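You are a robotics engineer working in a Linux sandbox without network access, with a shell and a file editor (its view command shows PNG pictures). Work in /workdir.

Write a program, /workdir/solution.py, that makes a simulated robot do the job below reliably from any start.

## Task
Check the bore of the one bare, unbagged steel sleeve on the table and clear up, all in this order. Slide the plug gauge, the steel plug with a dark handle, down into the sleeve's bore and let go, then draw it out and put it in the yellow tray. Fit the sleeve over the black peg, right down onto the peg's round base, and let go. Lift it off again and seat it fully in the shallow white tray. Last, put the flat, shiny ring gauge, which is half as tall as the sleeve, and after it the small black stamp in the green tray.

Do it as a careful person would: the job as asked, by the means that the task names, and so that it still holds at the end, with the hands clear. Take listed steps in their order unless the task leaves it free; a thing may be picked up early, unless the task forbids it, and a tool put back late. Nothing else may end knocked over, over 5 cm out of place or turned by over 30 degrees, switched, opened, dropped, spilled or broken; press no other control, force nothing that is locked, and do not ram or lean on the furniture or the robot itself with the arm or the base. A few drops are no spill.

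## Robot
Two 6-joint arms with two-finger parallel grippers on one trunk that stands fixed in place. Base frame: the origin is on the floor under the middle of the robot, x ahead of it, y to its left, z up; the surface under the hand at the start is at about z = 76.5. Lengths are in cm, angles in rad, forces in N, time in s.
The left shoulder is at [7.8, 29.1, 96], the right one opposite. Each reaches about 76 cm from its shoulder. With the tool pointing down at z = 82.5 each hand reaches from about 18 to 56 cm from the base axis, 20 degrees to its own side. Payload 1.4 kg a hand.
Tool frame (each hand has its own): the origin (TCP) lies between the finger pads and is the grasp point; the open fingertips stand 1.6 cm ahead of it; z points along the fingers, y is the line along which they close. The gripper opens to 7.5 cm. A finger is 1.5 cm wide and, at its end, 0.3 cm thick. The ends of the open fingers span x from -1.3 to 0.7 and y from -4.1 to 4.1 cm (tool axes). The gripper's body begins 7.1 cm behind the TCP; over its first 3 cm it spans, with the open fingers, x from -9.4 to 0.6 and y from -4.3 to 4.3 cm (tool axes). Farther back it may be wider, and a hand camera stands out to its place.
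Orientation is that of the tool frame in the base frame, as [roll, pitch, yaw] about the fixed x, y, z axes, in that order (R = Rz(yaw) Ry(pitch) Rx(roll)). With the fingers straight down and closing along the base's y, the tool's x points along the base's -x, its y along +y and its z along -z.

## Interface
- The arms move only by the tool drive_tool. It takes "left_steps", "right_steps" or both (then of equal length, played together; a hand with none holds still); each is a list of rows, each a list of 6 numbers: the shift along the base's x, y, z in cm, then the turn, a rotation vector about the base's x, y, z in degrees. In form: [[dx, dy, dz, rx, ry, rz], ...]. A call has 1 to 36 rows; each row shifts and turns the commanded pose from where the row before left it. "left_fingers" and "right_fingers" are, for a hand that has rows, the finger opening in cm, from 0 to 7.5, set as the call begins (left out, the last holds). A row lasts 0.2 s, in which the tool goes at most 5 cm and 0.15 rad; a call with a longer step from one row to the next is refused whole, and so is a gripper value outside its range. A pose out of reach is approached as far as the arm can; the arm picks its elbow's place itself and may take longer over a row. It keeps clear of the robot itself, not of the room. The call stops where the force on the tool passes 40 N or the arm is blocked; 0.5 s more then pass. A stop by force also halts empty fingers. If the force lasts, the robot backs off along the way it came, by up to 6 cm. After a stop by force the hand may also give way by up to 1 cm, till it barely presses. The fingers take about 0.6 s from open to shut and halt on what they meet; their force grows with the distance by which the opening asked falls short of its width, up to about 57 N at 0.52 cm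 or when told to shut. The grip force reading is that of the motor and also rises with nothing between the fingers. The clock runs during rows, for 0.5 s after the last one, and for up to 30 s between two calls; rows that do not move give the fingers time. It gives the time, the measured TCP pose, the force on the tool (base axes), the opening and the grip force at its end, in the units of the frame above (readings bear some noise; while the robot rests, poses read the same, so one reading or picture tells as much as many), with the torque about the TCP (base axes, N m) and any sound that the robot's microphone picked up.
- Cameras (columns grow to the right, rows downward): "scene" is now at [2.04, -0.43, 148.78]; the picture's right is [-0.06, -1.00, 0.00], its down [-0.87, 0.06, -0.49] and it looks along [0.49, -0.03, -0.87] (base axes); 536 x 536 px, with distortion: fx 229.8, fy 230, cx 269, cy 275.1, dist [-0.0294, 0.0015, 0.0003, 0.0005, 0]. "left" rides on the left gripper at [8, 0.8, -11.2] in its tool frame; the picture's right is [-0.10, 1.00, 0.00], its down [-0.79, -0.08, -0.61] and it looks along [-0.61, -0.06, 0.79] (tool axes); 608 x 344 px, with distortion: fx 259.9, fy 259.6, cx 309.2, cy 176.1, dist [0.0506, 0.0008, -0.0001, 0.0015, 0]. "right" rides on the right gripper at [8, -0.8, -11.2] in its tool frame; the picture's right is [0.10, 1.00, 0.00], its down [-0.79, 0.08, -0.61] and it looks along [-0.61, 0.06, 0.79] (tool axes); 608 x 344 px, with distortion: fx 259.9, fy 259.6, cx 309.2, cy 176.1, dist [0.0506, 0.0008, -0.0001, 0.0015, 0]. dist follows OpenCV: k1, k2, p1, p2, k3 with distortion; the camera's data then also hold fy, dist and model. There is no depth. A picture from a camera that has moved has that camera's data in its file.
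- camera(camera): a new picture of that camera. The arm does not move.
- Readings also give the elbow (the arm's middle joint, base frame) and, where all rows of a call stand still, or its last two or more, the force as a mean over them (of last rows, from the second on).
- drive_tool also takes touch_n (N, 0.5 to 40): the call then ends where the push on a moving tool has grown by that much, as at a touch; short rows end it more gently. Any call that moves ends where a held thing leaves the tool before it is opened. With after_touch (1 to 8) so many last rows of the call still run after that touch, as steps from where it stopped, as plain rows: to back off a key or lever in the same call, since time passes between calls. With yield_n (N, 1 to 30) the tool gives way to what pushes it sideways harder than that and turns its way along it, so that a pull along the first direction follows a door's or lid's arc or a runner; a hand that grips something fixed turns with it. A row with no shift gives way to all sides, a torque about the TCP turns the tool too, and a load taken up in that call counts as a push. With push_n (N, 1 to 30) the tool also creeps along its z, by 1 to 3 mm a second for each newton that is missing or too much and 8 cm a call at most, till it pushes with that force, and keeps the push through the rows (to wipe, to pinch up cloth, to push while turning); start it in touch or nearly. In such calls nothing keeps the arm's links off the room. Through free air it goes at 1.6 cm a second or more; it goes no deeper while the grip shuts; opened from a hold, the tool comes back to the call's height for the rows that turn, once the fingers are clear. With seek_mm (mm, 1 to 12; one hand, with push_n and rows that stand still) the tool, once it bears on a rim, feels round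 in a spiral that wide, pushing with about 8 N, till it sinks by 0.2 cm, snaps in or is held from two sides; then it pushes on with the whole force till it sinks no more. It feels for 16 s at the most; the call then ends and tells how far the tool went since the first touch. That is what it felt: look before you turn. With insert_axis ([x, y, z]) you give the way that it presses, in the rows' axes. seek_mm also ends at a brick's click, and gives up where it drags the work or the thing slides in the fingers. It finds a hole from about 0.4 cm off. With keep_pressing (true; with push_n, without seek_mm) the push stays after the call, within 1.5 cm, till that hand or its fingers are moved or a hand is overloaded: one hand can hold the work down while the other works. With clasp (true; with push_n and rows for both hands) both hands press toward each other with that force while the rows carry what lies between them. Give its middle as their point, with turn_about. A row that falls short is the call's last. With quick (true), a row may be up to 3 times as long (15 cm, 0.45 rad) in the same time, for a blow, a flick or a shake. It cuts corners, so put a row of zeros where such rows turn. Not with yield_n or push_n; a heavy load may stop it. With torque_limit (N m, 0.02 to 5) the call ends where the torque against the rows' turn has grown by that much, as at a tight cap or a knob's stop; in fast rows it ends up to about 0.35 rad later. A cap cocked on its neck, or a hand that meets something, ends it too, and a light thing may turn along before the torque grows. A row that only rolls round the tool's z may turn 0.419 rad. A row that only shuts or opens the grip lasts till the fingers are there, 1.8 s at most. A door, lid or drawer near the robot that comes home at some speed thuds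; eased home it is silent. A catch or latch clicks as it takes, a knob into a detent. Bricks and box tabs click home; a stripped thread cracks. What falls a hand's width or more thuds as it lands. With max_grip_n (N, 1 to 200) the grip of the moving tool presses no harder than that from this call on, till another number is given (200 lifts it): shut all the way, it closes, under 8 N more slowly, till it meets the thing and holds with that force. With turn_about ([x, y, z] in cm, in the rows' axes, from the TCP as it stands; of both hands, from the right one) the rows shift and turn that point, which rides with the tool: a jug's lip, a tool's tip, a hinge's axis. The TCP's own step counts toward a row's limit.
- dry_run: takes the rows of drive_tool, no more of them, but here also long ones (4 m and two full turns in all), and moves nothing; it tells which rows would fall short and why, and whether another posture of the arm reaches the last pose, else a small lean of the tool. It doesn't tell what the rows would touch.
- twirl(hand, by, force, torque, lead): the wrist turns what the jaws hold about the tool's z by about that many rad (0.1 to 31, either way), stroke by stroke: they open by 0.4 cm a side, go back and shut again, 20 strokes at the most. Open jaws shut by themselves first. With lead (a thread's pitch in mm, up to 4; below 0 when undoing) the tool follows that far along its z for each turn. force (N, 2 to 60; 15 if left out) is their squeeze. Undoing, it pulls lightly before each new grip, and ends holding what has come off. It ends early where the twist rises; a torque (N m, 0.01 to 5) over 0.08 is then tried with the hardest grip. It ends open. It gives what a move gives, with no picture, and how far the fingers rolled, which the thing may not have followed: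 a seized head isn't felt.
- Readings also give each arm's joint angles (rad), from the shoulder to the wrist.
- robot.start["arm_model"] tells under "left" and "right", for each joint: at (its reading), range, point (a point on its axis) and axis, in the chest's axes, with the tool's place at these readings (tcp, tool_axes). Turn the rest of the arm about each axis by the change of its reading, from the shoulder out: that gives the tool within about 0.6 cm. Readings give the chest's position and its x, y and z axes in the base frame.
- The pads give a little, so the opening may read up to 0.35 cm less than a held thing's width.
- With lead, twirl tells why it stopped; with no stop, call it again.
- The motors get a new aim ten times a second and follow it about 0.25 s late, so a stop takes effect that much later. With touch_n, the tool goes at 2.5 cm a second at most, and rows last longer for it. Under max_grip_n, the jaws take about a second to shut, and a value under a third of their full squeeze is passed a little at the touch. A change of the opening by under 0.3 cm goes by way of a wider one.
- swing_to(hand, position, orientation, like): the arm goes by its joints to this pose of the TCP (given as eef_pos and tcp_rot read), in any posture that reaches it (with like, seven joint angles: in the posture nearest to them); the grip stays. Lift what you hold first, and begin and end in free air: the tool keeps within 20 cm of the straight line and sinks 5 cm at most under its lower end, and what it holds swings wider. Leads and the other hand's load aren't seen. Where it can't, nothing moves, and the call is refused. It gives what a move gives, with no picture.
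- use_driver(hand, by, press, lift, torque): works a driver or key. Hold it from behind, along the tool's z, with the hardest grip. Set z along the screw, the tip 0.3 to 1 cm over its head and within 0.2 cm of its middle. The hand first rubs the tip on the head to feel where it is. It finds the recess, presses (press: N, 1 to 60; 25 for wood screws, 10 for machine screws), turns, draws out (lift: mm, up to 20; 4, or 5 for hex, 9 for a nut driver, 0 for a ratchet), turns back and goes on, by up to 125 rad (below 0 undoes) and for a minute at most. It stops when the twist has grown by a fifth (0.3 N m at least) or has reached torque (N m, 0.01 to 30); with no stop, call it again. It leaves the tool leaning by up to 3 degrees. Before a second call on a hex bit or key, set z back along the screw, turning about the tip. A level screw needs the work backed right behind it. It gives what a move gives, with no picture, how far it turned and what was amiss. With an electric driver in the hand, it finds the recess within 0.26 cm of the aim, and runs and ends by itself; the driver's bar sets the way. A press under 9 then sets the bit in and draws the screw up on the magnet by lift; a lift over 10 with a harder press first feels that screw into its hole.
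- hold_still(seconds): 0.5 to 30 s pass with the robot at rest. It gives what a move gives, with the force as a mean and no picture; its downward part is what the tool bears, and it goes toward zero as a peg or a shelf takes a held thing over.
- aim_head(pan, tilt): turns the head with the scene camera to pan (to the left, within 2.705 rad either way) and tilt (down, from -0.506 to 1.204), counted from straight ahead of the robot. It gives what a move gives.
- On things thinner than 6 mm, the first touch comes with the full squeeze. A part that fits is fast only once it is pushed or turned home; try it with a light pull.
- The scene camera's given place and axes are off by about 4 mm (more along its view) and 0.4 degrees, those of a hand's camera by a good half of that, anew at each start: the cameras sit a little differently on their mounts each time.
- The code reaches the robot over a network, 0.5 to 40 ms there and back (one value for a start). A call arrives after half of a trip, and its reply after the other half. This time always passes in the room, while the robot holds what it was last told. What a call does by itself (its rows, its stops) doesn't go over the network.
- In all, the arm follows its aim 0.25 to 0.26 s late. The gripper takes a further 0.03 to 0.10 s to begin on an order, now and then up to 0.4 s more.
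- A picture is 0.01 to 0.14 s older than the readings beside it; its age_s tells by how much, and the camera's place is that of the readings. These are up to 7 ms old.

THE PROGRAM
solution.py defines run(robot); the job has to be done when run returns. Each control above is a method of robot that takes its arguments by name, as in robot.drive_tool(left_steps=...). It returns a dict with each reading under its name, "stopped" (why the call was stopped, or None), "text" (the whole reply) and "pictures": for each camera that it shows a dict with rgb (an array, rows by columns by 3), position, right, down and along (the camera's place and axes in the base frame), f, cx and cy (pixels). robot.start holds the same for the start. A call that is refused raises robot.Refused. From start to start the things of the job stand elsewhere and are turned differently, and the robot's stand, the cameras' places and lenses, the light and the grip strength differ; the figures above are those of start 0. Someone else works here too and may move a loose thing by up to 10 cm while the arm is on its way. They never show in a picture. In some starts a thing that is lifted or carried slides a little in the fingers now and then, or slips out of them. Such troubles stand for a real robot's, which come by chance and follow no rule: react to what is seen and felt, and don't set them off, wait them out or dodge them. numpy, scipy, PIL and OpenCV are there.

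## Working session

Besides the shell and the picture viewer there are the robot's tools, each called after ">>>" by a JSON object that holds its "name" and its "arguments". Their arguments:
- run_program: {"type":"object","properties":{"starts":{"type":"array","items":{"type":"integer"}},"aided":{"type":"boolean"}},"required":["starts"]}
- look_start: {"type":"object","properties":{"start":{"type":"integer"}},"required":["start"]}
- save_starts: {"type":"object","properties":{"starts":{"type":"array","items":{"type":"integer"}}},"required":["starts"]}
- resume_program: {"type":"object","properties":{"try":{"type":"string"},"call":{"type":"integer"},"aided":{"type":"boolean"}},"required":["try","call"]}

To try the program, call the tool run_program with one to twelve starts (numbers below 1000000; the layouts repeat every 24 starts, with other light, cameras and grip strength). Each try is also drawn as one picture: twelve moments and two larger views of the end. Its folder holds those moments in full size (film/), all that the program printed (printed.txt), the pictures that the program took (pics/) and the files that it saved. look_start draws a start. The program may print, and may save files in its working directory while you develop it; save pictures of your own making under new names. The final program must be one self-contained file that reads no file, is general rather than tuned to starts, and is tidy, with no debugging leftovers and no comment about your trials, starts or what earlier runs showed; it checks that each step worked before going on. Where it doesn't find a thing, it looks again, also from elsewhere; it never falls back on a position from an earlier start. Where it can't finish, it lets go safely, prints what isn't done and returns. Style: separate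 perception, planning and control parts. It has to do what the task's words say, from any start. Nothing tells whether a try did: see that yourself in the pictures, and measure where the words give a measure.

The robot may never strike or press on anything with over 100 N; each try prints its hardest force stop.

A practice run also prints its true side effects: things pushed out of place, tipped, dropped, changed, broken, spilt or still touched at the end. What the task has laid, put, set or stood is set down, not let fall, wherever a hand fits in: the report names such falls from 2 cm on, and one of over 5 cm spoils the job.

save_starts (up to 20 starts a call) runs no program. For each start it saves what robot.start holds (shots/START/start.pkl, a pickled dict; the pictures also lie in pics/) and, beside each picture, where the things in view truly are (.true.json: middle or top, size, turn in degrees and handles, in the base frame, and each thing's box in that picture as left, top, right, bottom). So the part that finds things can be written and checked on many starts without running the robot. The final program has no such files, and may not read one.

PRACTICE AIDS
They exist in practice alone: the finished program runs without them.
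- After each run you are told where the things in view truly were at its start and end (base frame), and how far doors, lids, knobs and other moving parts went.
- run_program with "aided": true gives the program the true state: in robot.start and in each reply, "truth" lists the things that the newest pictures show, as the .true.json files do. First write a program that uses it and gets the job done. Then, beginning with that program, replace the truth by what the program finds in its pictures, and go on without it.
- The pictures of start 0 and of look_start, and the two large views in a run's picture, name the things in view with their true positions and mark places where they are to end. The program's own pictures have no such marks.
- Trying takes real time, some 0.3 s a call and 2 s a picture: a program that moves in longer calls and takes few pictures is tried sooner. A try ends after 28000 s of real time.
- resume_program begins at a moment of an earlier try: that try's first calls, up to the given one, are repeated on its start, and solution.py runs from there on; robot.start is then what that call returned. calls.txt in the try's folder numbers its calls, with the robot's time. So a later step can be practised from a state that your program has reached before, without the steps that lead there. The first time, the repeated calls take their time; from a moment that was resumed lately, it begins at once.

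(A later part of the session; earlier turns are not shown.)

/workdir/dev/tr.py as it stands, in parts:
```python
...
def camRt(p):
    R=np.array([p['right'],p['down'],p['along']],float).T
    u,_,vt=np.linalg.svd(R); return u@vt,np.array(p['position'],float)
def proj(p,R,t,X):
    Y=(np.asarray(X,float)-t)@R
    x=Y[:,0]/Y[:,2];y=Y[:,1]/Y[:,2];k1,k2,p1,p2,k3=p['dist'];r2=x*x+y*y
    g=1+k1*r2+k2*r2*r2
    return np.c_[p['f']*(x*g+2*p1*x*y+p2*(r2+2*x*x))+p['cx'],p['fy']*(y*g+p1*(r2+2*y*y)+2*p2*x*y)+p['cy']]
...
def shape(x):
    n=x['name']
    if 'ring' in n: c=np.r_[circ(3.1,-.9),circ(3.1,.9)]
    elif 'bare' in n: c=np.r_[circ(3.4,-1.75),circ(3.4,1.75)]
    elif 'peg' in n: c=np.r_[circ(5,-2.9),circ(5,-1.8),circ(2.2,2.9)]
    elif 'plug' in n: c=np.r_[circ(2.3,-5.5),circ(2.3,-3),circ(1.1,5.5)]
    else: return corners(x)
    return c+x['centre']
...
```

View /workdir/view/a.png

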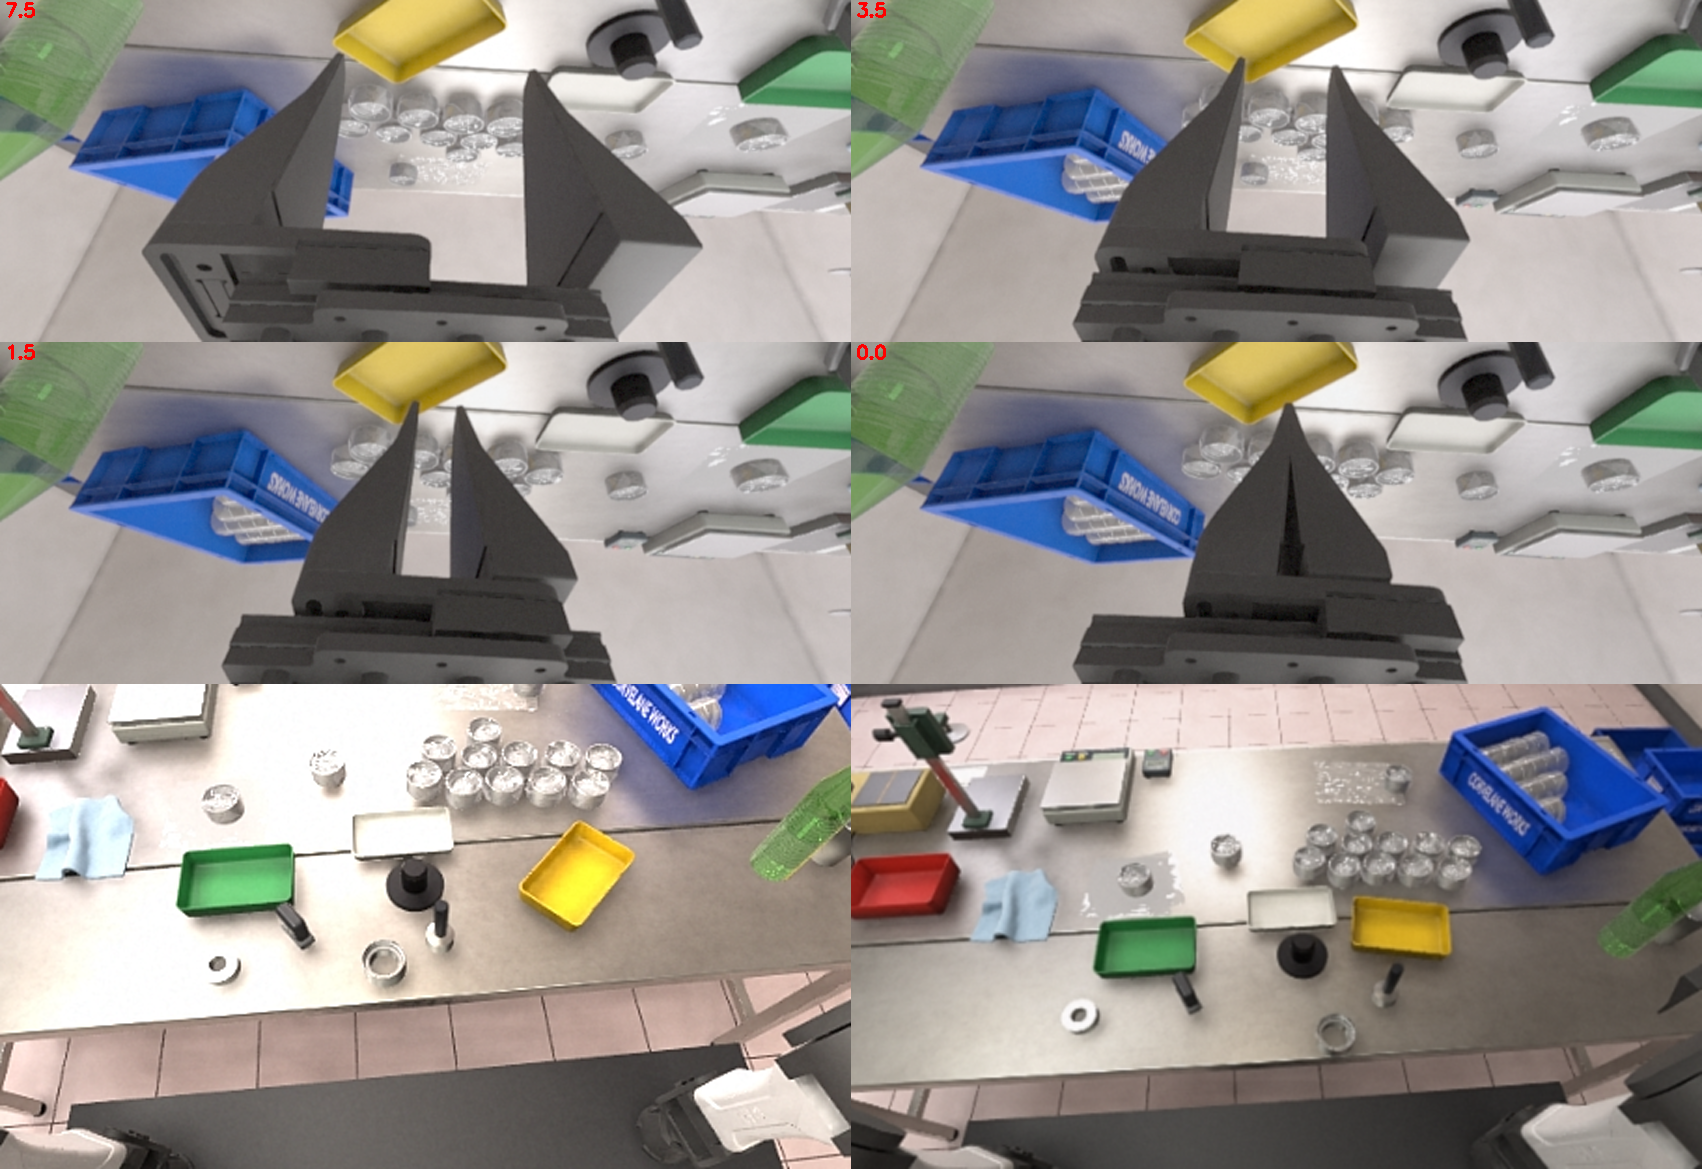

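```bash
cd /workdir; cat > dev/fg.py <<'E'
import sys;sys.path.insert(0,'dev')
from tr import *
np.set_printoptions(suppress=True,linewidth=220,precision=2)
for run in('004_start4','004_start0','004_start13'):
  log=pickle.load(open(f'runs/{run}/log.pkl','rb'))
  for h in('right','left'):
    V=[]
    for t,o in log:
        if 'right_opening' in o: last=o
        if t=='fing' and h in o['pictures']:
            p=o['pictures'][h];R,c=camRt(p);Rt=Rot.from_euler('xyz',last[h+'_tcp_rot']).as_matrix();V.append((last[h+'_opening'],p,Rt.T@R,Rt.T@(c-last[h+'_eef_pos'])))
    print(run,h,V[0][3],V[0][2].T.round(4).tolist())
    if run=='004_start4' and h=='right':
        def tri(obs,s):
            r=least_squares(lambda X:np.concatenate([proj(V[i][1],V[i][2],V[i][3],[X+[0,s*V[i][0]/2,0]])[0]-[u/1.4,v/1.4+100] for i,u,v in obs]),np.array([0,0,-2.]));return r.x,r.fun
        print('tip',tri([(0,340,55),(2,1241-851,58),(3,415,402-342),(4,436,61)],-1))
        print('tip+',tri([(0,533,70),(2,1335-851,66),(3,460,406-342),(4,439,62)],1))
        print('corner',tri([(0,143,245),(2,1096-851,256),(3,292,603-342),(4,334,265)],-1))
        print('corner+',tri([(0,703,243),(2,1470-851,238),(3,577,578-342)],1))
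        print('knee',tri([(0,185,177),(2,1120-851,188),(3,310,532-342),(4,346,193)],-1))
        print('groove',tri([(0,274,190),(2,1206-851,198),(3,395,542-342)],-1))
        print('rack',tri([(0,430,240),(2,1368-851,246),(3,556,592-342),(4,1441-851,594-342)],-1))
        print('inner far knee+',tri([(0,524,95),(2,1329-851,92),(3,454,432-342)],1))
        print('inner far bottom+',tri([(0,527,283),(3,451,275)],1))
        print('neck',tri([(0,305,95),(2,1213-851,105),(3,388,452-342),(4,412,112)],-1))
    # space carving in the finger's own frame
    xs,ys,zs=np.arange(-8,2,.1),np.arange(0,4,.1),np.arange(-7,2.5,.1);G=np.stack(np.meshgrid(xs,ys,zs,indexing='ij'),-1).reshape(-1,3)
    if h=='right': keep=np.ones(len(G),bool)
    for op,p,R,c in V[:5]:
        m=cv2.GaussianBlur(p['rgb'].max(2),(0,0),.7)<75
        for s in(-1,1):
            u=np.round(proj(p,R,c,G*[1,s,1]+[0,s*op/2,0])).astype(int);ins=(u[:,0]>=0)&(u[:,0]<608)&(u[:,1]>=0)&(u[:,1]<344)
            keep[ins]&=cv2.dilate(m.astype(np.uint8),np.ones((7,7),np.uint8))[u[ins,1],u[ins,0]]>0
  k=keep.reshape(len(xs),len(ys),len(zs))
  if run=='004_start0':
    for iz in range(0,len(zs),5):
        a=k[:,:,iz]
        if a.any(): print('z %.1f'%zs[iz],'x',xs[a.any(1)][[0,-1]],'ymax',ys[a.any(0)][-1])
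E
python3 dev/fg.py
```

```text
004_start4 right [  7.91  -0.85 -11.28] [[0.0969, 0.9953, 0.0006], [-0.7875, 0.0771, -0.6114], [-0.6086, 0.0588, 0.7913]]
tip (array([ 0.46, -0.07,  1.36]), array([-0.32, -1.05,  0.65,  0.14,  0.58,  0.2 , -0.9 ,  0.74]))
tip+ (array([0.58, 0.12, 1.15]), array([ 0.24, -0.15, -0.08, -0.03, -0.95, -0.12,  0.78,  0.3 ]))
corner (array([ 0.33, -2.32, -7.05]), array([-0.85,  5.79,  0.77,  0.17,  2.16, -2.23, -1.93, -4.02]))
corner+ (array([ 0.49,  2.57, -6.18]), array([-0.08,  0.83,  0.06,  0.01,  0.02, -0.85]))
knee (array([ 0.47, -2.4 , -5.32]), array([-1.06,  3.47,  1.37, -1.  ,  1.68, -0.86, -1.95, -1.74]))
groove (array([ 0.28, -0.34, -5.34]), array([-0.18,  1.45,  0.36, -0.84, -0.16, -0.65]))
rack (array([ 0.29,  3.57, -6.47]), array([ 0.22,  0.6 , -0.99,  0.32,  0.99, -0.58, -0.21, -0.35]))
inner far knee+ (array([-0.8 ,  0.14,  1.33]), array([ 0.04,  0.22, -0.15, -0.13,  0.11, -0.09]))
inner far bottom+ (array([-5.93,  0.44, -4.02]), array([ 0.07, -1.19, -0.06,  1.18]))
neck (array([-0.21, -0.88, -0.95]), array([-0.53,  3.94, -0.03,  0.11,  1.31, -1.97, -0.74, -2.16]))
004_start4 left [  8.     0.76 -11.13] [[-0.0988, 0.9951, 0.0011], [-0.7873, -0.0775, -0.6117], [-0.6087, -0.0613, 0.7911]]
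004_start0 right [  8.02  -0.76 -11.31] [[0.0958, 0.9954, 0.0018], [-0.7864, 0.0768, -0.6129], [-0.6102, 0.0573, 0.7901]]
004_start0 left [  7.92   0.81 -11.2 ] [[-0.0985, 0.9951, 0.001], [-0.7879, -0.0774, -0.611], [-0.6079, -0.0609, 0.7916]]
z -7.0 x [-8.   1.9] ymax 3.9000000000000004
z -6.5 x [-8.   1.9] ymax 3.9000000000000004
z -6.0 x [-8.   1.9] ymax 3.9000000000000004
z -5.5 x [-8.   1.9] ymax 3.9000000000000004
z -5.0 x [-8.   1.9] ymax 3.9000000000000004
z -4.5 x [-7.8  1.9] ymax 3.9000000000000004
z -4.0 x [-8.   1.9] ymax 3.9000000000000004
z -3.5 x [-8.   1.9] ymax 3.9000000000000004
z -3.0 x [-8.   1.9] ymax 3.9000000000000004
z -2.5 x [-8.   1.9] ymax 3.9000000000000004
z -2.0 x [-8.   1.8] ymax 3.9000000000000004
z -1.5 x [-8.   1.9] ymax 3.9000000000000004
z -1.0 x [-8.   1.7] ymax 3.9000000000000004
z -0.5 x [-8.   1.7] ymax 3.9000000000000004
z -0.0 x [-8.   1.5] ymax 3.9000000000000004
z 0.5 x [-8.   1.2] ymax 3.9000000000000004
z 1.0 x [-8.   0.9] ymax 3.9000000000000004
z 1.5 x [-8.   0.7] ymax 3.9000000000000004
z 2.0 x [-8.   0.4] ymax 3.9000000000000004
004_start13 right [  7.87  -0.8  -11.25] [[0.099, 0.9951, -0.0009], [-0.7865, 0.0777, -0.6127], [-0.6096, 0.0614, 0.7903]]
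004_start13 left [  7.92   0.75 -11.22] [[-0.0951, 0.9955, -0.0008], [-0.7875, -0.0757, -0.6117], [-0.609, -0.0575, 0.7911]]
```

```bash
mkdir -p /workdir/src; cd /workdir; cat > src/a_base.py <<'E'
"""Check a steel sleeve's bore with plug gauge and peg, then clear the bench.

Lengths are in cm and angles in rad. A pose is a 4 x 4 matrix in the base frame.
The file has five parts: geometry, perception, planning, control and the job itself.
"""
from dataclasses import dataclass, field

import cv2
import numpy as np
from scipy.spatial import ConvexHull
from scipy.spatial.transform import Rotation

TABLE = 76.5
UP = np.array([0.0, 0.0, 1.0])
DEG = np.pi / 180
OPEN = 7.5


class Trouble(Exception):
    """A step did not work out; it may be tried again."""


# ======================================================================================
# Geometry
# ======================================================================================

def unit(v):
    return v / np.maximum(np.linalg.norm(v, axis=-1, keepdims=True), 1e-12)


def turn(rotvec):
    rotvec = np.asarray(rotvec, float)
    return Rotation.from_rotvec(rotvec.reshape(-1, 3)).as_matrix().reshape(rotvec.shape + (3,))


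def rotvec_of(matrix):
    return Rotation.from_matrix(matrix).as_rotvec()


def pose(place=(0, 0, 0), axes=np.eye(3)):
    """One pose, or a stack of them."""
    place, axes = np.asarray(place, float), np.asarray(axes, float)
    out = np.zeros(np.broadcast_shapes(place.shape[:-1], axes.shape[:-2]) + (4, 4))
    out[..., :3, :3], out[..., :3, 3], out[..., 3, 3] = axes, place, 1
    return out


def inverse(T):
    back = np.swapaxes(T[..., :3, :3], -1, -2)
    return pose(-(back @ T[..., :3, 3:])[..., 0], back)


def apply(T, points):
    return points @ np.swapaxes(T[..., :3, :3], -1, -2) + T[..., None, :3, 3]


def nudged(T, twist):
    """T shifted by twist[:3] and turned about its own origin by twist[3:]."""
    twist = np.asarray(twist, float)
    return pose(T[..., :3, 3] + twist[..., :3], turn(twist[..., 3:]) @ T[..., :3, :3])


def twist_between(start, end):
    return np.r_[end[:3, 3] - start[:3, 3], rotvec_of(end[:3, :3] @ start[:3, :3].T)]


def shifted(T, shift):
    return pose(T[..., :3, 3] + shift, T[..., :3, :3])


def standing(x, y, yaw=0.0, z=TABLE):
    return pose([x, y, z], turn(yaw * UP))


def yaw_of(T):
    return np.arctan2(T[1, 0], T[0, 0])


def lean_of(T):
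    return np.arccos(np.clip(T[2, 2], -1, 1))


def wrap(angle, period=2 * np.pi):
    return (angle + period / 2) % period - period / 2


def section(half_x, half_y, corner, z):
    """Outline of a level rectangle with round corners, a circle if all three sizes agree."""
    count = 13 if corner > 1.4 else 5
    rim = []
    for k, (sx, sy) in enumerate([(1, 1), (-1, 1), (-1, -1), (1, -1)]):
        a = (k + np.linspace(0, 1, count)) * np.pi / 2
        rim.append(np.c_[sx * (half_x - corner) + corner * np.cos(a),
                         sy * (half_y - corner) + corner * np.sin(a), np.full(count, z)])
    return np.concatenate(rim)


class Solid:
    """A convex solid with sample points along its edges."""

    def __init__(self, corners, paint=None, spacing=0.5):
        corners = np.unique(np.round(corners, 6), axis=0)
        hull = ConvexHull(corners)
        self.corners, self.paint = corners, paint
        self.faces = np.unique(np.round(hull.equations, 5), axis=0)
        rows = []
        for face, (triangle, others) in enumerate(zip(hull.simplices, hull.neighbors)):
            for k, other in enumerate(others):
                one, two = hull.equations[face, :3], hull.equations[other, :3]
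                if other < face or one @ two > 0.99999:
                    continue
                a, b = corners[np.delete(triangle, k)]
                count = max(1, round(np.linalg.norm(b - a) / spacing))
                rows += [[a + (b - a) * (i + 0.5) / count, unit(b - a), one, two] for i in range(count)]
        self.points, self.tangents, self.side_a, self.side_b = np.array(rows).transpose(1, 0, 2)
        self.sharp = (self.side_a * self.side_b).sum(1) < np.cos(50 * DEG)

    def span(self, eye, points, grow):
        """Where the rays from eye (0) through points (1) enter and leave the grown solid."""
        height = self.faces[:, :3] @ eye + self.faces[:, 3] - grow
        slope = (points - eye) @ self.faces[:, :3].T
        at = -height / np.where(np.abs(slope) < 1e-9, 1e-9, slope)
        return np.where(slope < 0, at, 0).max(1), np.where(slope >= 0, at, np.inf).min(1)

    def hides(self, eye, points, grow):
        enter, leave = self.span(eye, points, grow)
        return (enter < leave) & (enter < 1)

    def meets(self, eye, points, grow):
        enter, leave = self.span(eye, points, grow)
        return enter < leave


class Shape:
    """An upright thing made of stacked convex parts; the origin is the middle of its foot.

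    parts: (paint, sections) each; rings: (radius, height) of edges seen through its mouth;
    floor: height of the inner floor if it is a tray.
    """

    def __init__(self, parts, rings=(), floor=None):
        self.parts = [np.array(sections, float) for _, sections in parts]
        self.solids = [Solid(np.concatenate([section(*s) for s in sections]), paint, 0.8 if floor else 0.5)
                       for paint, sections in parts]
        self.rings, self.floor = rings, floor
        sections = np.concatenate(self.parts)
        self.half, self.height = sections[:, :2].max(0), sections[:, 3].max()
        self.round = self.half[0] == self.half[1]


def disc(radius, z):
    return radius, radius, radius, z


SHAPES = {
    "sleeve": Shape([("steel", [disc(3.4, 0), disc(3.4, 3.5)])], rings=[(3.2, 3.5), (2.3, 2.4)]),
    "plug": Shape([("steel", [disc(2.28, 0), disc(2.28, 2.4)]), ("dark", [disc(1.08, 2.4), disc(1.08, 11.0)])]),
    "peg": Shape([("dark", [disc(5.0, 0), disc(5.0, 1.1)]),
                  ("dark", [disc(2.25, 1.1), disc(2.25, 4.9), disc(1.9, 5.8)])]),
    "ring": Shape([("steel", [disc(3.1, 0), disc(3.1, 1.8)])], rings=[(1.5, 1.8)]),
    "stamp": Shape([("dark", [(2.9, 1.4, 0.3, 0), (2.9, 1.4, 0.3, 1.2)]),
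                    ("dark", [(2.6, 1.15, 0.6, 1.2), (2.6, 1.15, 0.6, 6.2), (2.2, 0.7, 0.3, 6.8)])]),
    "yellow tray": Shape([("yellow", [(9.2, 5.7, 1.0, 0), (9.5, 6.0, 1.2, 3.5)])], floor=0.2),
    "green tray": Shape([("green", [(9.2, 5.7, 1.0, 0), (9.5, 6.0, 1.2, 3.5)])], floor=0.2),
    "white tray": Shape([("white", [(8.8, 4.8, 1.0, 0), (9.0, 5.0, 1.2, 2.0)])], floor=0.3),
}

# One finger in tool axes, with y counted outward from its pad.
FINGER_TIP = np.array([[0.5, 0, 1.45], [0.5, 0.25, 1.45], [-0.8, 0, 1.4], [-0.8, 0.25, 1.4],
                       [0.5, 0, -1.0], [0.5, 0.8, -1.0], [-3.1, 0, -1.0], [-3.1, 0.8, -1.0]])
FINGER_ROOT = np.array([[0.5, 0, -1.0], [0.5, 0.8, -1.0], [-3.1, 0, -1.0], [-3.1, 0.8, -1.0],
                        [0.5, 2.5, -5.3], [-7.3, 2.5, -5.3], [0.5, 0, -7.1], [0.5, 2.6, -7.1],
                        [-9.1, 0, -7.1], [-9.1, 2.6, -7.1]])
FINGERS = [(side, Solid(part * [1, side, 1], "dark", 0.3)) for side in (-1, 1) for part in (FINGER_TIP, FINGER_ROOT)]
PALM = Solid(np.array([[x, y, z] for x in (-9.4, 0.6) for y in (-4.6, 4.6) for z in (-6.3, -12.0)]))


def hand_solids(tool, opening):
    """The gripper as (solid, pose) pairs."""
    return [(solid, tool @ pose([0, side * opening / 2, 0])) for side, solid in FINGERS] + [(PALM, tool)]

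E
cat > src/b_view.py <<'E'

# ======================================================================================
# Perception
# ======================================================================================

PAINTS = ("steel", "white", "dark", "yellow", "green")
CONTRAST = {"steel": 10.0, "white": 10.0, "dark": 25.0, "yellow": 25.0, "green": 12.0}


def sample(image, pixels):
    """Bilinear look-up of any array of pixel places."""
    flat = pixels.reshape(-1, 2).astype(np.float32)
    count = len(flat)
    flat = np.concatenate([flat, np.zeros((-count % 1024, 2), np.float32)]).reshape(-1, 1024, 2)
    values = cv2.remap(image, flat, None, cv2.INTER_LINEAR, borderMode=cv2.BORDER_CONSTANT)
    return values.reshape((-1,) + image.shape[2:])[:count].reshape(pixels.shape[:-1] + image.shape[2:])


class View:
    """A picture, its lens and the camera's pose."""

    def __init__(self, picture):
        self.lens = picture
        axes = np.array([picture["right"], picture["down"], picture["along"]], float).T
        self.camera = pose(picture["position"], Rotation.from_matrix(axes).as_matrix())
        self.rgb = picture["rgb"].astype(np.float32)
        self.size = np.array(self.rgb.shape[1::-1])
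        red, green, blue = cv2.split(self.rgb)
        grey = (red + green + blue) / 3
        self.paint = {"steel": grey, "white": grey, "dark": -grey,
                      "yellow": (red + green) / 2 - blue, "green": green - (red + blue) / 2}
        self.blockers = []
        self._slopes = {}

    @property
    def eye(self):
        return self.camera[:3, 3]

    def pixels(self, seen):
        """Pixels of points given in camera axes."""
        depth = np.maximum(seen[..., 2], 0.5)
        x, y = np.clip(seen[..., 0] / depth, -2, 2), np.clip(seen[..., 1] / depth, -2, 2)
        k1, k2, p1, p2, k3 = self.lens.get("dist", np.zeros(5))
        r2 = x * x + y * y
        gain = 1 + r2 * (k1 + r2 * (k2 + r2 * k3))
        return np.stack([self.lens["f"] * (x * gain + 2 * p1 * x * y + p2 * (r2 + 2 * x * x)) + self.lens["cx"],
                         self.lens.get("fy", self.lens["f"]) * (y * gain + p1 * (r2 + 2 * y * y) + 2 * p2 * x * y)
                         + self.lens["cy"]], -1)

    def project(self, points):
        return self.pixels(apply(inverse(self.camera), points))

    def shows(self, points):
        """Which points lie in the frame."""
        seen = apply(inverse(self.camera), points)
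        at = self.pixels(seen)
        return (seen[:, 2] > 3) & (at > 3).all(1) & (at < self.size - 4).all(1)

    def slope(self, paint, blur):
        """Gradient of a paint, scaled so that a sharp step reads as its height."""
        if (paint, blur) not in self._slopes:
            smooth = cv2.GaussianBlur(self.paint[paint], (0, 0), blur)
            gain = np.sqrt(2 * np.pi * (blur ** 2 + 1)) / 8
            self._slopes[paint, blur] = cv2.merge([cv2.Sobel(smooth, -1, 1, 0, scale=gain),
                                                   cv2.Sobel(smooth, -1, 0, 1, scale=gain)])
        return self._slopes[paint, blur]


@dataclass
class Contour:
    """Visible edge points of a thing in its own axes, with their outward normals in the picture."""
    points: np.ndarray
    normals: np.ndarray
    paints: np.ndarray
    signed: np.ndarray
    share: float = 0.0

    def __len__(self):
        return len(self.points)

    def groups(self):
        return [(paint, self.paints == paint) for paint in np.unique(self.paints)]


def ring_edges(shape, eye):
    """Edges inside a bore that show through its mouth."""
    mouth, top = shape.rings[0]
    for radius, z in shape.rings:
        a = np.linspace(0, 2 * np.pi, 40, endpoint=False)
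        outward = np.c_[np.cos(a), np.sin(a), 0 * a]
        points = outward * radius + z * UP
        exits = points + (eye - points) * (top - z) / max(eye[2] - z, 1e-3)
        seen = np.linalg.norm(exits[:, :2], axis=1) < mouth + (0.01 if z == top else -0.12)
        yield points[seen], np.cross(UP, outward[seen]), outward[seen], "steel", np.zeros(seen.sum(), bool)


def solid_edges(solid, others, eye):
    """Outline and front creases of a solid that the other solids of its thing leave in sight."""
    sight = eye - solid.points
    front_a, front_b = (solid.side_a * sight).sum(1) > 0, (solid.side_b * sight).sum(1) > 0
    outline = front_a != front_b
    seen = outline | (front_a & front_b & solid.sharp)
    points, outline = solid.points[seen], outline[seen]
    clear = np.ones(len(points), bool)
    for other in others:
        clear &= ~other.hides(eye, points, 0.03)
        if other.paint == solid.paint:
            outline &= ~other.meets(eye, points, 0.0)
    signed = outline & (solid.paint in ("dark", "yellow", "green"))
    if solid.paint in ("dark", "yellow", "green"):
        clear &= outline
    return points[clear], solid.tangents[seen][clear], (solid.side_a + solid.side_b)[seen][clear], solid.paint, signed[clear]


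def contour_of(view, shape, at, blockers=()):
    """What the view should show of a shape at a pose, past the blockers' (solid, pose) pairs."""
    eye = apply(inverse(at), view.eye[None])[0]
    edges = [solid_edges(solid, [s for s in shape.solids if s is not solid], eye) for solid in shape.solids]
    if shape.rings:
        edges += ring_edges(shape, eye)
    points, tangents, outward, signed = (np.concatenate([e[k] for e in edges]) for k in (0, 1, 2, 4))
    paints = np.concatenate([np.full(len(e[0]), e[3], "U6") for e in edges])
    world = apply(at, points)
    keep = view.shows(world)
    margin = 3 * np.linalg.norm(eye) / view.lens["f"]
    for solid, place in blockers:
        if keep.any():
            back = inverse(place)
            near = margin * min(1.0, np.linalg.norm(place[:3, 3] - view.eye) / np.linalg.norm(eye))
            keep[keep] = ~solid.hides(apply(back, view.eye[None])[0], apply(back, world[keep]), near)
    here = view.project(world[keep])
    along = unit(view.project(apply(at, (points + 0.02 * tangents)[keep])) - here)
    normals = np.c_[along[:, 1], -along[:, 0]]
    out = view.project(apply(at, (points + 0.02 * outward)[keep])) - here
    normals *= np.where((normals * out).sum(1) < 0, -1, 1)[:, None]
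    return Contour(points[keep], normals, paints[keep], signed[keep], keep.mean() if len(keep) else 0.0)


def agreement(view, contour, pixels, blur):
    """Per edge point, from 0 to 1: does the picture have an edge of the right way there?"""
    out = np.zeros(pixels.shape[:-1], np.float32)
    for paint, which in contour.groups():
        slope, normals = sample(view.slope(paint, blur), pixels[..., which, :]), contour.normals[which]
        across = -(slope[..., 0] * normals[:, 0] + slope[..., 1] * normals[:, 1])
        along = np.abs(slope[..., 0] * normals[:, 1] - slope[..., 1] * normals[:, 0])
        across = np.where(contour.signed[which], across, np.abs(across))
        out[..., which] = (across - along) / (np.abs(across) + along + CONTRAST[paint])
    return np.maximum(out, -0.2)


def find_edges(view, contour, pixels, reach):
    """Distance along each normal to the likeliest edge nearby, and how much it is to be trusted."""
    steps = np.arange(-reach - 0.5, reach + 0.51, 0.5)
    probes = pixels[:, None] + steps[:, None] * contour.normals[:, None]
    strength = np.zeros(probes.shape[:2])
    for paint, which in contour.groups():
        slope, normals = sample(view.slope(paint, 0.7), probes[which]), contour.normals[which, None]
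        across = -(slope * normals).sum(-1)
        along = np.abs(slope[..., 0] * normals[..., 1] - slope[..., 1] * normals[..., 0])
        across = np.where(contour.signed[which, None], across, np.abs(across))
        strength[which] = across * (across > 0.8 * along) / CONTRAST[paint]
    before, middle, after = strength[:, :-2], strength[:, 1:-1], strength[:, 2:]
    peaks = np.where((middle >= before) & (middle > after) & (before > 0) & (after > 0), middle, 0)
    best = (np.sqrt(peaks) * np.exp(-0.5 * (steps[1:-1] / (0.7 * reach)) ** 2)).argmax(1)
    rows = np.arange(len(best))
    low, top, high = before[rows, best], middle[rows, best], after[rows, best]
    offset = steps[1:-1][best] + 0.25 * (high - low) / np.maximum(2 * top - low - high, 1e-6)
    found = peaks[rows, best]
    return np.where(found > 0, offset, 0), found ** 2 / (found ** 2 + 1)

E
cat > dev/build.sh <<'E'
#!/bin/bash
cd /workdir; cat src/[a-z]_*.py > dev/sol.py; [ "$1" = s ] && cp dev/sol.py solution.py; true
E
chmod +x dev/build.sh; dev/build.sh
cat > dev/dv.py <<'E'
import sys;sys.path.insert(0,'/workdir/dev')
import pickle,json,numpy as np,cv2
from sol import *
import sol
np.set_printoptions(suppress=True,linewidth=220,precision=2)
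NAMES={'bare steel sleeve':'sleeve','plug gauge':'plug','black bore gauge peg':'peg','30 mm ring gauge':'ring','pre-inked inspection stamp':'stamp','yellow sample tray':'yellow tray','green bore-ok tray':'green tray','white to-measure tray':'white tray'}
def truth(things,out=None):
    out={} if out is None else out
    for x in things:
        if x['name'] in NAMES and 'centre' in x: out[NAMES[x['name']]]=standing(x['centre'][0],x['centre'][1],x['yaw']*DEG,x['foot_top_z'][0])
    return out
def tool_of(o,h): return pose(o[h+'_eef_pos'],Rotation.from_euler('xyz',o[h+'_tcp_rot']).as_matrix())
def draw(view,items,K=2,g=.7):
    im=(255*(view.rgb[:,:,::-1]/255)**g).astype(np.uint8);im=cv2.resize(im,None,fx=K,fy=K,interpolation=cv2.INTER_CUBIC)
    for c,T in items:
        for u,s in zip(view.project(apply(T,c.points)),c.signed):
            cv2.circle(im,tuple(np.round(((u+.5)*K-.5)*8).astype(int)),8,(0,0,255) if s else (255,0,255),-1,cv2.LINE_AA,3)
    return im
def grid(ims,cols,out):
    H=max(i.shape[0] for i in ims);W=max(i.shape[1] for i in ims)
    ims=[cv2.copyMakeBorder(i,0,H-i.shape[0],0,W-i.shape[1],0) for i in ims]
    while len(ims)%cols: ims.append(ims[0]*0)
    cv2.imwrite(out,np.vstack([np.hstack(ims[i:i+cols]) for i in range(0,len(ims),cols)]))
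def shots(run):
    log=pickle.load(open(f'/workdir/runs/{run}/log.pkl','rb'));T={}
    for t,o in log: truth(o.get('truth',[]),T)
    out=[]
    for t,o in log:
        if 'right_opening' in o: last=o
        for c,p in o.get('pictures',{}).items(): out.append((t,c,p,last))
    return T,out
E
cat > dev/cal1.py <<'E'
from dv import *
def blockers(T,name,tool,op):
    return hand_solids(tool,op)+[(s,T[n]) for n in T if n!=name and not SHAPES[n].floor for s in SHAPES[n].solids]
def coarse(v,T,tool,op):
    rng=np.random.default_rng(0);mount=inverse(tool)@v.camera
    sig=np.r_[.4,.4,.4,.05,.05,.05];mu=np.zeros(6);cov=np.diag(sig**2)
    for blur,n in((6,1500),(4,500),(3,400),(2,400),(1.5,400)):
        tl=nudged(tool,mu);v.camera=tl@mount
        C={k:contour_of(v,SHAPES[k],T[k],blockers(T,k,tl,op)) for k in T}
        X=rng.multivariate_normal(mu,cov,n);back=inverse(nudged(tool,X)@mount);sc=0
        for k,c in C.items():
            if len(c)>8: sc=sc+agreement(v,c,v.pixels(apply(back,apply(T[k],c.points))),blur).sum(1)*(.3 if k in('sleeve','ring','white tray') and blur>2 else 1)
        e=X[np.argsort(-sc)[:20]];mu=e.mean(0);cov=np.cov(e.T)*1.3+np.diag(sig**2)*.003
    tl=nudged(tool,mu);v.camera=tl@mount;return tl,mount
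def refine(v,T,tl,mount,op,use,reaches=(4,3,2,2)):
    for reach in reaches:
        H=np.diag(1/np.r_[1,1,1,.1,.1,.1]**2);b=np.zeros(6);st={}
        for k in use:
            c=contour_of(v,SHAPES[k],T[k],blockers(T,k,tl,op))
            if len(c)<8: continue
            W=apply(T[k],c.points);u=v.project(W);d,w=find_edges(v,c,u,reach)
            g=np.stack([((v.project(W+.01*e)-u)*c.normals).sum(1)/.01 for e in np.eye(3)],1);J=-np.c_[g,np.cross(W-tl[:3,3],g)]
            w=w/(1+(d/(reach/2.5))**2);H+=J.T@(J*w[:,None]);b+=J.T@(w*d);st[k]=(c,d,w)
        tl=nudged(tl,np.linalg.solve(H,b));v.camera=tl@mount
    return tl,st
if __name__=='__main__':
  res={}
  for run in('004_start0','004_start4','004_start13'):
    T,S=shots(run);ims=[]
    for i,(t,c,p,o) in enumerate(S):
        if c=='scene' or (t=='fing' and o[c+'_opening']<7): continue
        v=View(p);tool=tool_of(o,c);op=o[c+'_opening']
        tl,mount=coarse(v,T,tool,op);tl,st=refine(v,T,tl,mount,op,T);res[run,i]=tl
        tw=twist_between(tool,tl)
        if run=='004_start0': print(i,t,c,tw[:3],tw[3:]/DEG,'tool',tl[:3,:3].T@tw[3:]/DEG,{k[:3]:round(float(x[2].mean()),2) for k,x in st.items()})
        if i%5==0: ims.append(draw(v,[(x[0],T[k]) for k,x in st.items()],1.4))
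    grid(ims[1:7],2,f'view/{run}.png')
  pickle.dump(res,open('dev/poses.pkl','wb'))
E
time python3 dev/cal1.py
```

```text
1 start right [0.46 0.25 0.07] [ 2.3   2.17 -1.85] tool [-2.3   2.2   1.82] {'plu': 0.56, 'sle': 0.49, 'gre': 0.17, 'peg': 0.45, 'yel': 0.25, 'whi': 0.61}
2 start left [ 0.03 -0.21 -0.27] [ 0.23 -2.76 -2.39] tool [-0.21 -2.77  2.38] {'plu': 0.45, 'sle': 0.49, 'rin': 0.87, 'sta': 0.51, 'gre': 0.55, 'peg': 0.58, 'yel': 0.48, 'whi': 0.63}
4 fing right [ 0.2  -0.21 -0.17] [ 0.81  2.93 -1.91] tool [-0.3   2.92  2.06] {'plu': 0.5, 'sle': 0.56, 'sta': 0.31, 'gre': 0.35, 'peg': 0.46, 'yel': 0.51, 'whi': 0.47}
9 fing right [ 0.21 -0.2  -0.18] [ 0.8   2.91 -1.83] tool [-0.32  2.9   1.98] {'plu': 0.48, 'sle': 0.57, 'sta': 0.32, 'gre': 0.34, 'peg': 0.47, 'yel': 0.49, 'whi': 0.47}
10 bare right [ 0.14 -0.83 -0.37] [-2.56  1.36 -2.23] tool [-0.3   2.85  2.28] {'sle': 0.58, 'sta': 0.28, 'gre': 0.0, 'peg': 0.43, 'yel': 0.59, 'whi': 0.64}
11 bare right [ 0.45 -0.69  0.03] [-1.98  1.97 -1.69] tool [0.12 2.78 1.7 ] {'plu': 0.41, 'sle': 0.49, 'sta': 0.36, 'gre': 0.0, 'peg': 0.69, 'yel': 0.51, 'whi': 0.47}
12 bare right [ 0.23 -0.48 -0.12] [-2.89  2.55 -1.78] tool [-0.65  3.77  1.85] {'sle': 0.5, 'sta': 0.4, 'gre': 0.03, 'peg': 0.56, 'yel': 0.44, 'whi': 0.45}
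13 bare right [ 0.32 -0.64 -0.13] [-1.65  2.41 -1.66] tool [1.14 2.75 1.56] {'plu': 0.44, 'sle': 0.49, 'rin': 0.7, 'sta': 0.25, 'gre': 0.39, 'peg': 0.56, 'yel': 0.51, 'whi': 0.47}
14 plug right [ 0.02 -0.01 -0.06] [-0.15  3.8  -1.54] tool [-2.06  2.43  2.59] {'plu': 0.67, 'sle': 0.47, 'rin': 0.61, 'sta': 0.36, 'gre': 0.36, 'peg': 0.57, 'yel': 0.44, 'whi': 0.53}
15 plug right [ 0.15 -0.62 -0.43] [ 0.19  2.19 -1.8 ] tool [1.02 2.16 1.54] {'plu': 0.42, 'peg': 0.41, 'yel': 0.5, 'whi': 0.54}
16 plug right [ 0.09 -0.05 -0.08] [-0.21  3.29 -1.63] tool [-1.28  2.78  2.04] {'plu': 0.45, 'sle': 0.45, 'rin': 0.68, 'sta': 0.47, 'gre': 0.19, 'peg': 0.43, 'yel': 0.5, 'whi': 0.52}
17 plug right [ 0.43 -0.1   0.11] [-0.08  3.07 -1.5 ] tool [-0.47  3.01  1.54] {'plu': 0.48, 'sle': 0.6, 'gre': 0.35, 'peg': 0.6, 'yel': 0.52, 'whi': 0.48}
18 peg right [ 0.12 -1.08 -0.5 ] [-0.52  1.71 -1.24] tool [0.66 1.77 1.09] {'gre': 0.5, 'peg': 0.51, 'yel': 0.56, 'whi': 0.6}
19 peg right [ 0.06 -0.73 -0.52] [-0.81  1.88 -1.2 ] tool [1.12 1.9  0.87] {'gre': 0.39, 'peg': 0.6, 'yel': 0.51, 'whi': 0.61}
20 peg right [-0.12 -0.38 -0.23] [-1.2   2.74 -1.58] tool [-0.53  2.75  1.89] {'rin': 0.71, 'sta': 0.49, 'gre': 0.29, 'peg': 0.74, 'yel': 0.57, 'whi': 0.53}
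21 peg right [-0.08 -0.67 -0.18] [-1.39  2.85 -1.88] tool [-0.57  2.83  2.29] {'rin': 0.7, 'sta': 0.45, 'gre': 0.36, 'peg': 0.76, 'whi': 0.54}
22 white right [-0.28 -0.48 -0.22] [-1.24  1.64 -1.79] tool [0.75 2.05 1.63] {'sta': 0.39, 'gre': 0.53, 'peg': 0.8, 'whi': 0.66}
23 white right [-0.02 -0.68 -0.48] [-1.38  1.8  -1.75] tool [1.12 2.21 1.44] {'gre': 0.47, 'peg': 0.52, 'whi': 0.65}
24 white right [-0.15 -0.4  -0.25] [-1.4   2.53 -1.71] tool [0.18 2.85 1.78] {'sta': 0.4, 'gre': 0.58, 'peg': 0.68, 'whi': 0.64}
25 white right [-0.13 -0.57 -0.19] [-1.35  2.52 -1.9 ] tool [0.53 2.84 1.87] {'sta': 0.33, 'gre': 0.58, 'peg': 0.6, 'whi': 0.63}
26 yellow right [-0.11 -0.   -0.14] [ 0.54  1.67 -1.76] tool [-0.28  1.65  1.84] {'peg': 0.75, 'yel': 0.76, 'whi': 0.61}
27 yellow right [ 0.57 -0.35 -0.56] [-0.32  3.52 -2.5 ] tool [3.07 2.7  1.42] {'yel': 0.77, 'whi': 0.59}
28 yellow right [-0.01  0.05 -0.11] [ 0.12  2.9  -1.69] tool [-0.92  2.57  1.95] {'gre': 0.47, 'peg': 0.73, 'yel': 0.74, 'whi': 0.57}
29 yellow right [-0.22 -0.4  -0.18] [ 0.65  2.38 -1.91] tool [-0.51  2.09  2.25] {'gre': 0.16, 'peg': 0.68, 'yel': 0.74, 'whi': 0.59}
30 fing left [ 0.05  0.15 -0.04] [ 1.28 -2.49 -2.15] tool [-0.7  -2.48  2.4 ] {'rin': 0.84, 'sta': 0.38, 'gre': 0.51, 'peg': 0.57, 'yel': 0.47, 'whi': 0.66}
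35 fing left [ 0.06  0.15 -0.05] [ 1.37 -2.5  -2.23] tool [-0.77 -2.49  2.51] {'rin': 0.86, 'sta': 0.4, 'gre': 0.5, 'peg': 0.6, 'yel': 0.48, 'whi': 0.66}
36 ring left [ 0.08  0.01 -0.2 ] [ 0.7  -2.61 -2.44] tool [-1.58 -2.17  2.46] {'plu': 0.27, 'sle': 0.42, 'rin': 0.55, 'sta': 0.32, 'gre': 0.38, 'peg': 0.7, 'yel': 0.43}
37 ring left [-0.02  0.2   0.13] [ 1.57 -1.59 -2.1 ] tool [ 0.   -2.17  2.17] {'gre': 0.67}
38 ring left [-0.13  0.14 -0.15] [ 1.39 -2.12 -2.57] tool [ 0.25 -2.54  2.55] {'rin': 0.86, 'gre': 0.65}
39 ring left [0.13 0.11 0.07] [ 1.62 -2.42 -1.8 ] tool [-1.18 -2.18  2.36] {'sta': 0.36, 'gre': 0.52, 'peg': 0.51, 'yel': 0.67, 'whi': 0.66}
40 stamp left [ 0.27 -0.29 -0.02] [ 0.06 -2.35 -2.12] tool [-1.67 -1.3   2.35] {'sle': 0.45, 'sta': 0.27, 'gre': 0.57, 'peg': 0.55, 'yel': 0.08, 'whi': 0.71}
41 stamp left [ 0.16 -0.48 -0.18] [ 0.32 -2.76 -2.41] tool [-1.58 -1.83  2.77] {'plu': 0.47, 'sle': 0.47, 'sta': 0.37, 'gre': 0.69, 'peg': 0.55, 'yel': 0.55, 'whi': 0.67}
42 stamp left [ 0.17 -0.54 -0.12] [-0.16 -2.5  -2.45] tool [-2.01 -1.19  2.62] {'sle': 0.56, 'sta': 0.38, 'gre': 0.62, 'peg': 0.64, 'yel': 0.08, 'whi': 0.65}
43 stamp left [ 0.05 -0.15 -0.03] [ 0.75 -2.62 -2.01] tool [-0.42 -2.5   2.24] {'sta': 0.41, 'gre': 0.59, 'peg': 0.58, 'yel': 0.46, 'whi': 0.58}
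44 green bore left [-0.22 -0.16  0.09] [ 1.27 -2.53 -2.01] tool [ 0.56 -2.82  1.95] {'gre': 0.78, 'whi': 0.72}
45 green bore left [ 0.19 -0.22  0.06] [ 1.51 -2.3  -2.07] tool [-1.02 -1.91  2.67] {'gre': 0.88, 'peg': 0.65, 'yel': 0.49, 'whi': 0.66}
46 green bore left [ 0.18 -0.02  0.2 ] [ 1.24 -1.54 -2.05] tool [-0.06 -1.69  2.29] {'gre': 0.87, 'whi': 0.72}
47 green bore left [ 0.08 -0.29 -0.  ] [ 0.83 -3.1  -2.31] tool [-1.95 -2.    2.79] {'plu': 0.43, 'sta': 0.52, 'gre': 0.86, 'peg': 0.6, 'yel': 0.4, 'whi': 0.53}
48 bare left [-0.05 -0.62 -0.23] [-0.01 -2.58 -2.05] tool [-0.97 -1.76  2.62] {'plu': 0.44, 'sle': 0.42, 'peg': 0.65, 'yel': 0.38, 'whi': 0.71}
49 bare left [-0.14 -0.57 -0.2 ] [ 0.44 -2.4  -2.56] tool [-0.68 -2.02  2.83] {'plu': 0.56, 'sle': 0.36, 'gre': 0.03, 'peg': 0.43, 'yel': 0.39, 'whi': 0.62}
50 bare left [ 0.32 -0.63  0.07] [-0.32 -2.23 -2.39] tool [-1.35 -0.4   2.97] {'plu': 0.46, 'sle': 0.43, 'yel': 0.36, 'whi': 0.51}
51 bare left [-0.09 -0.9  -0.52] [-0.75 -3.09 -1.74] tool [-2.19 -0.8   2.77] {'plu': 0.46, 'sle': 0.5, 'yel': 0.41}
real	0m25.064s
user	0m23.784s
sys	0m0.612s
```

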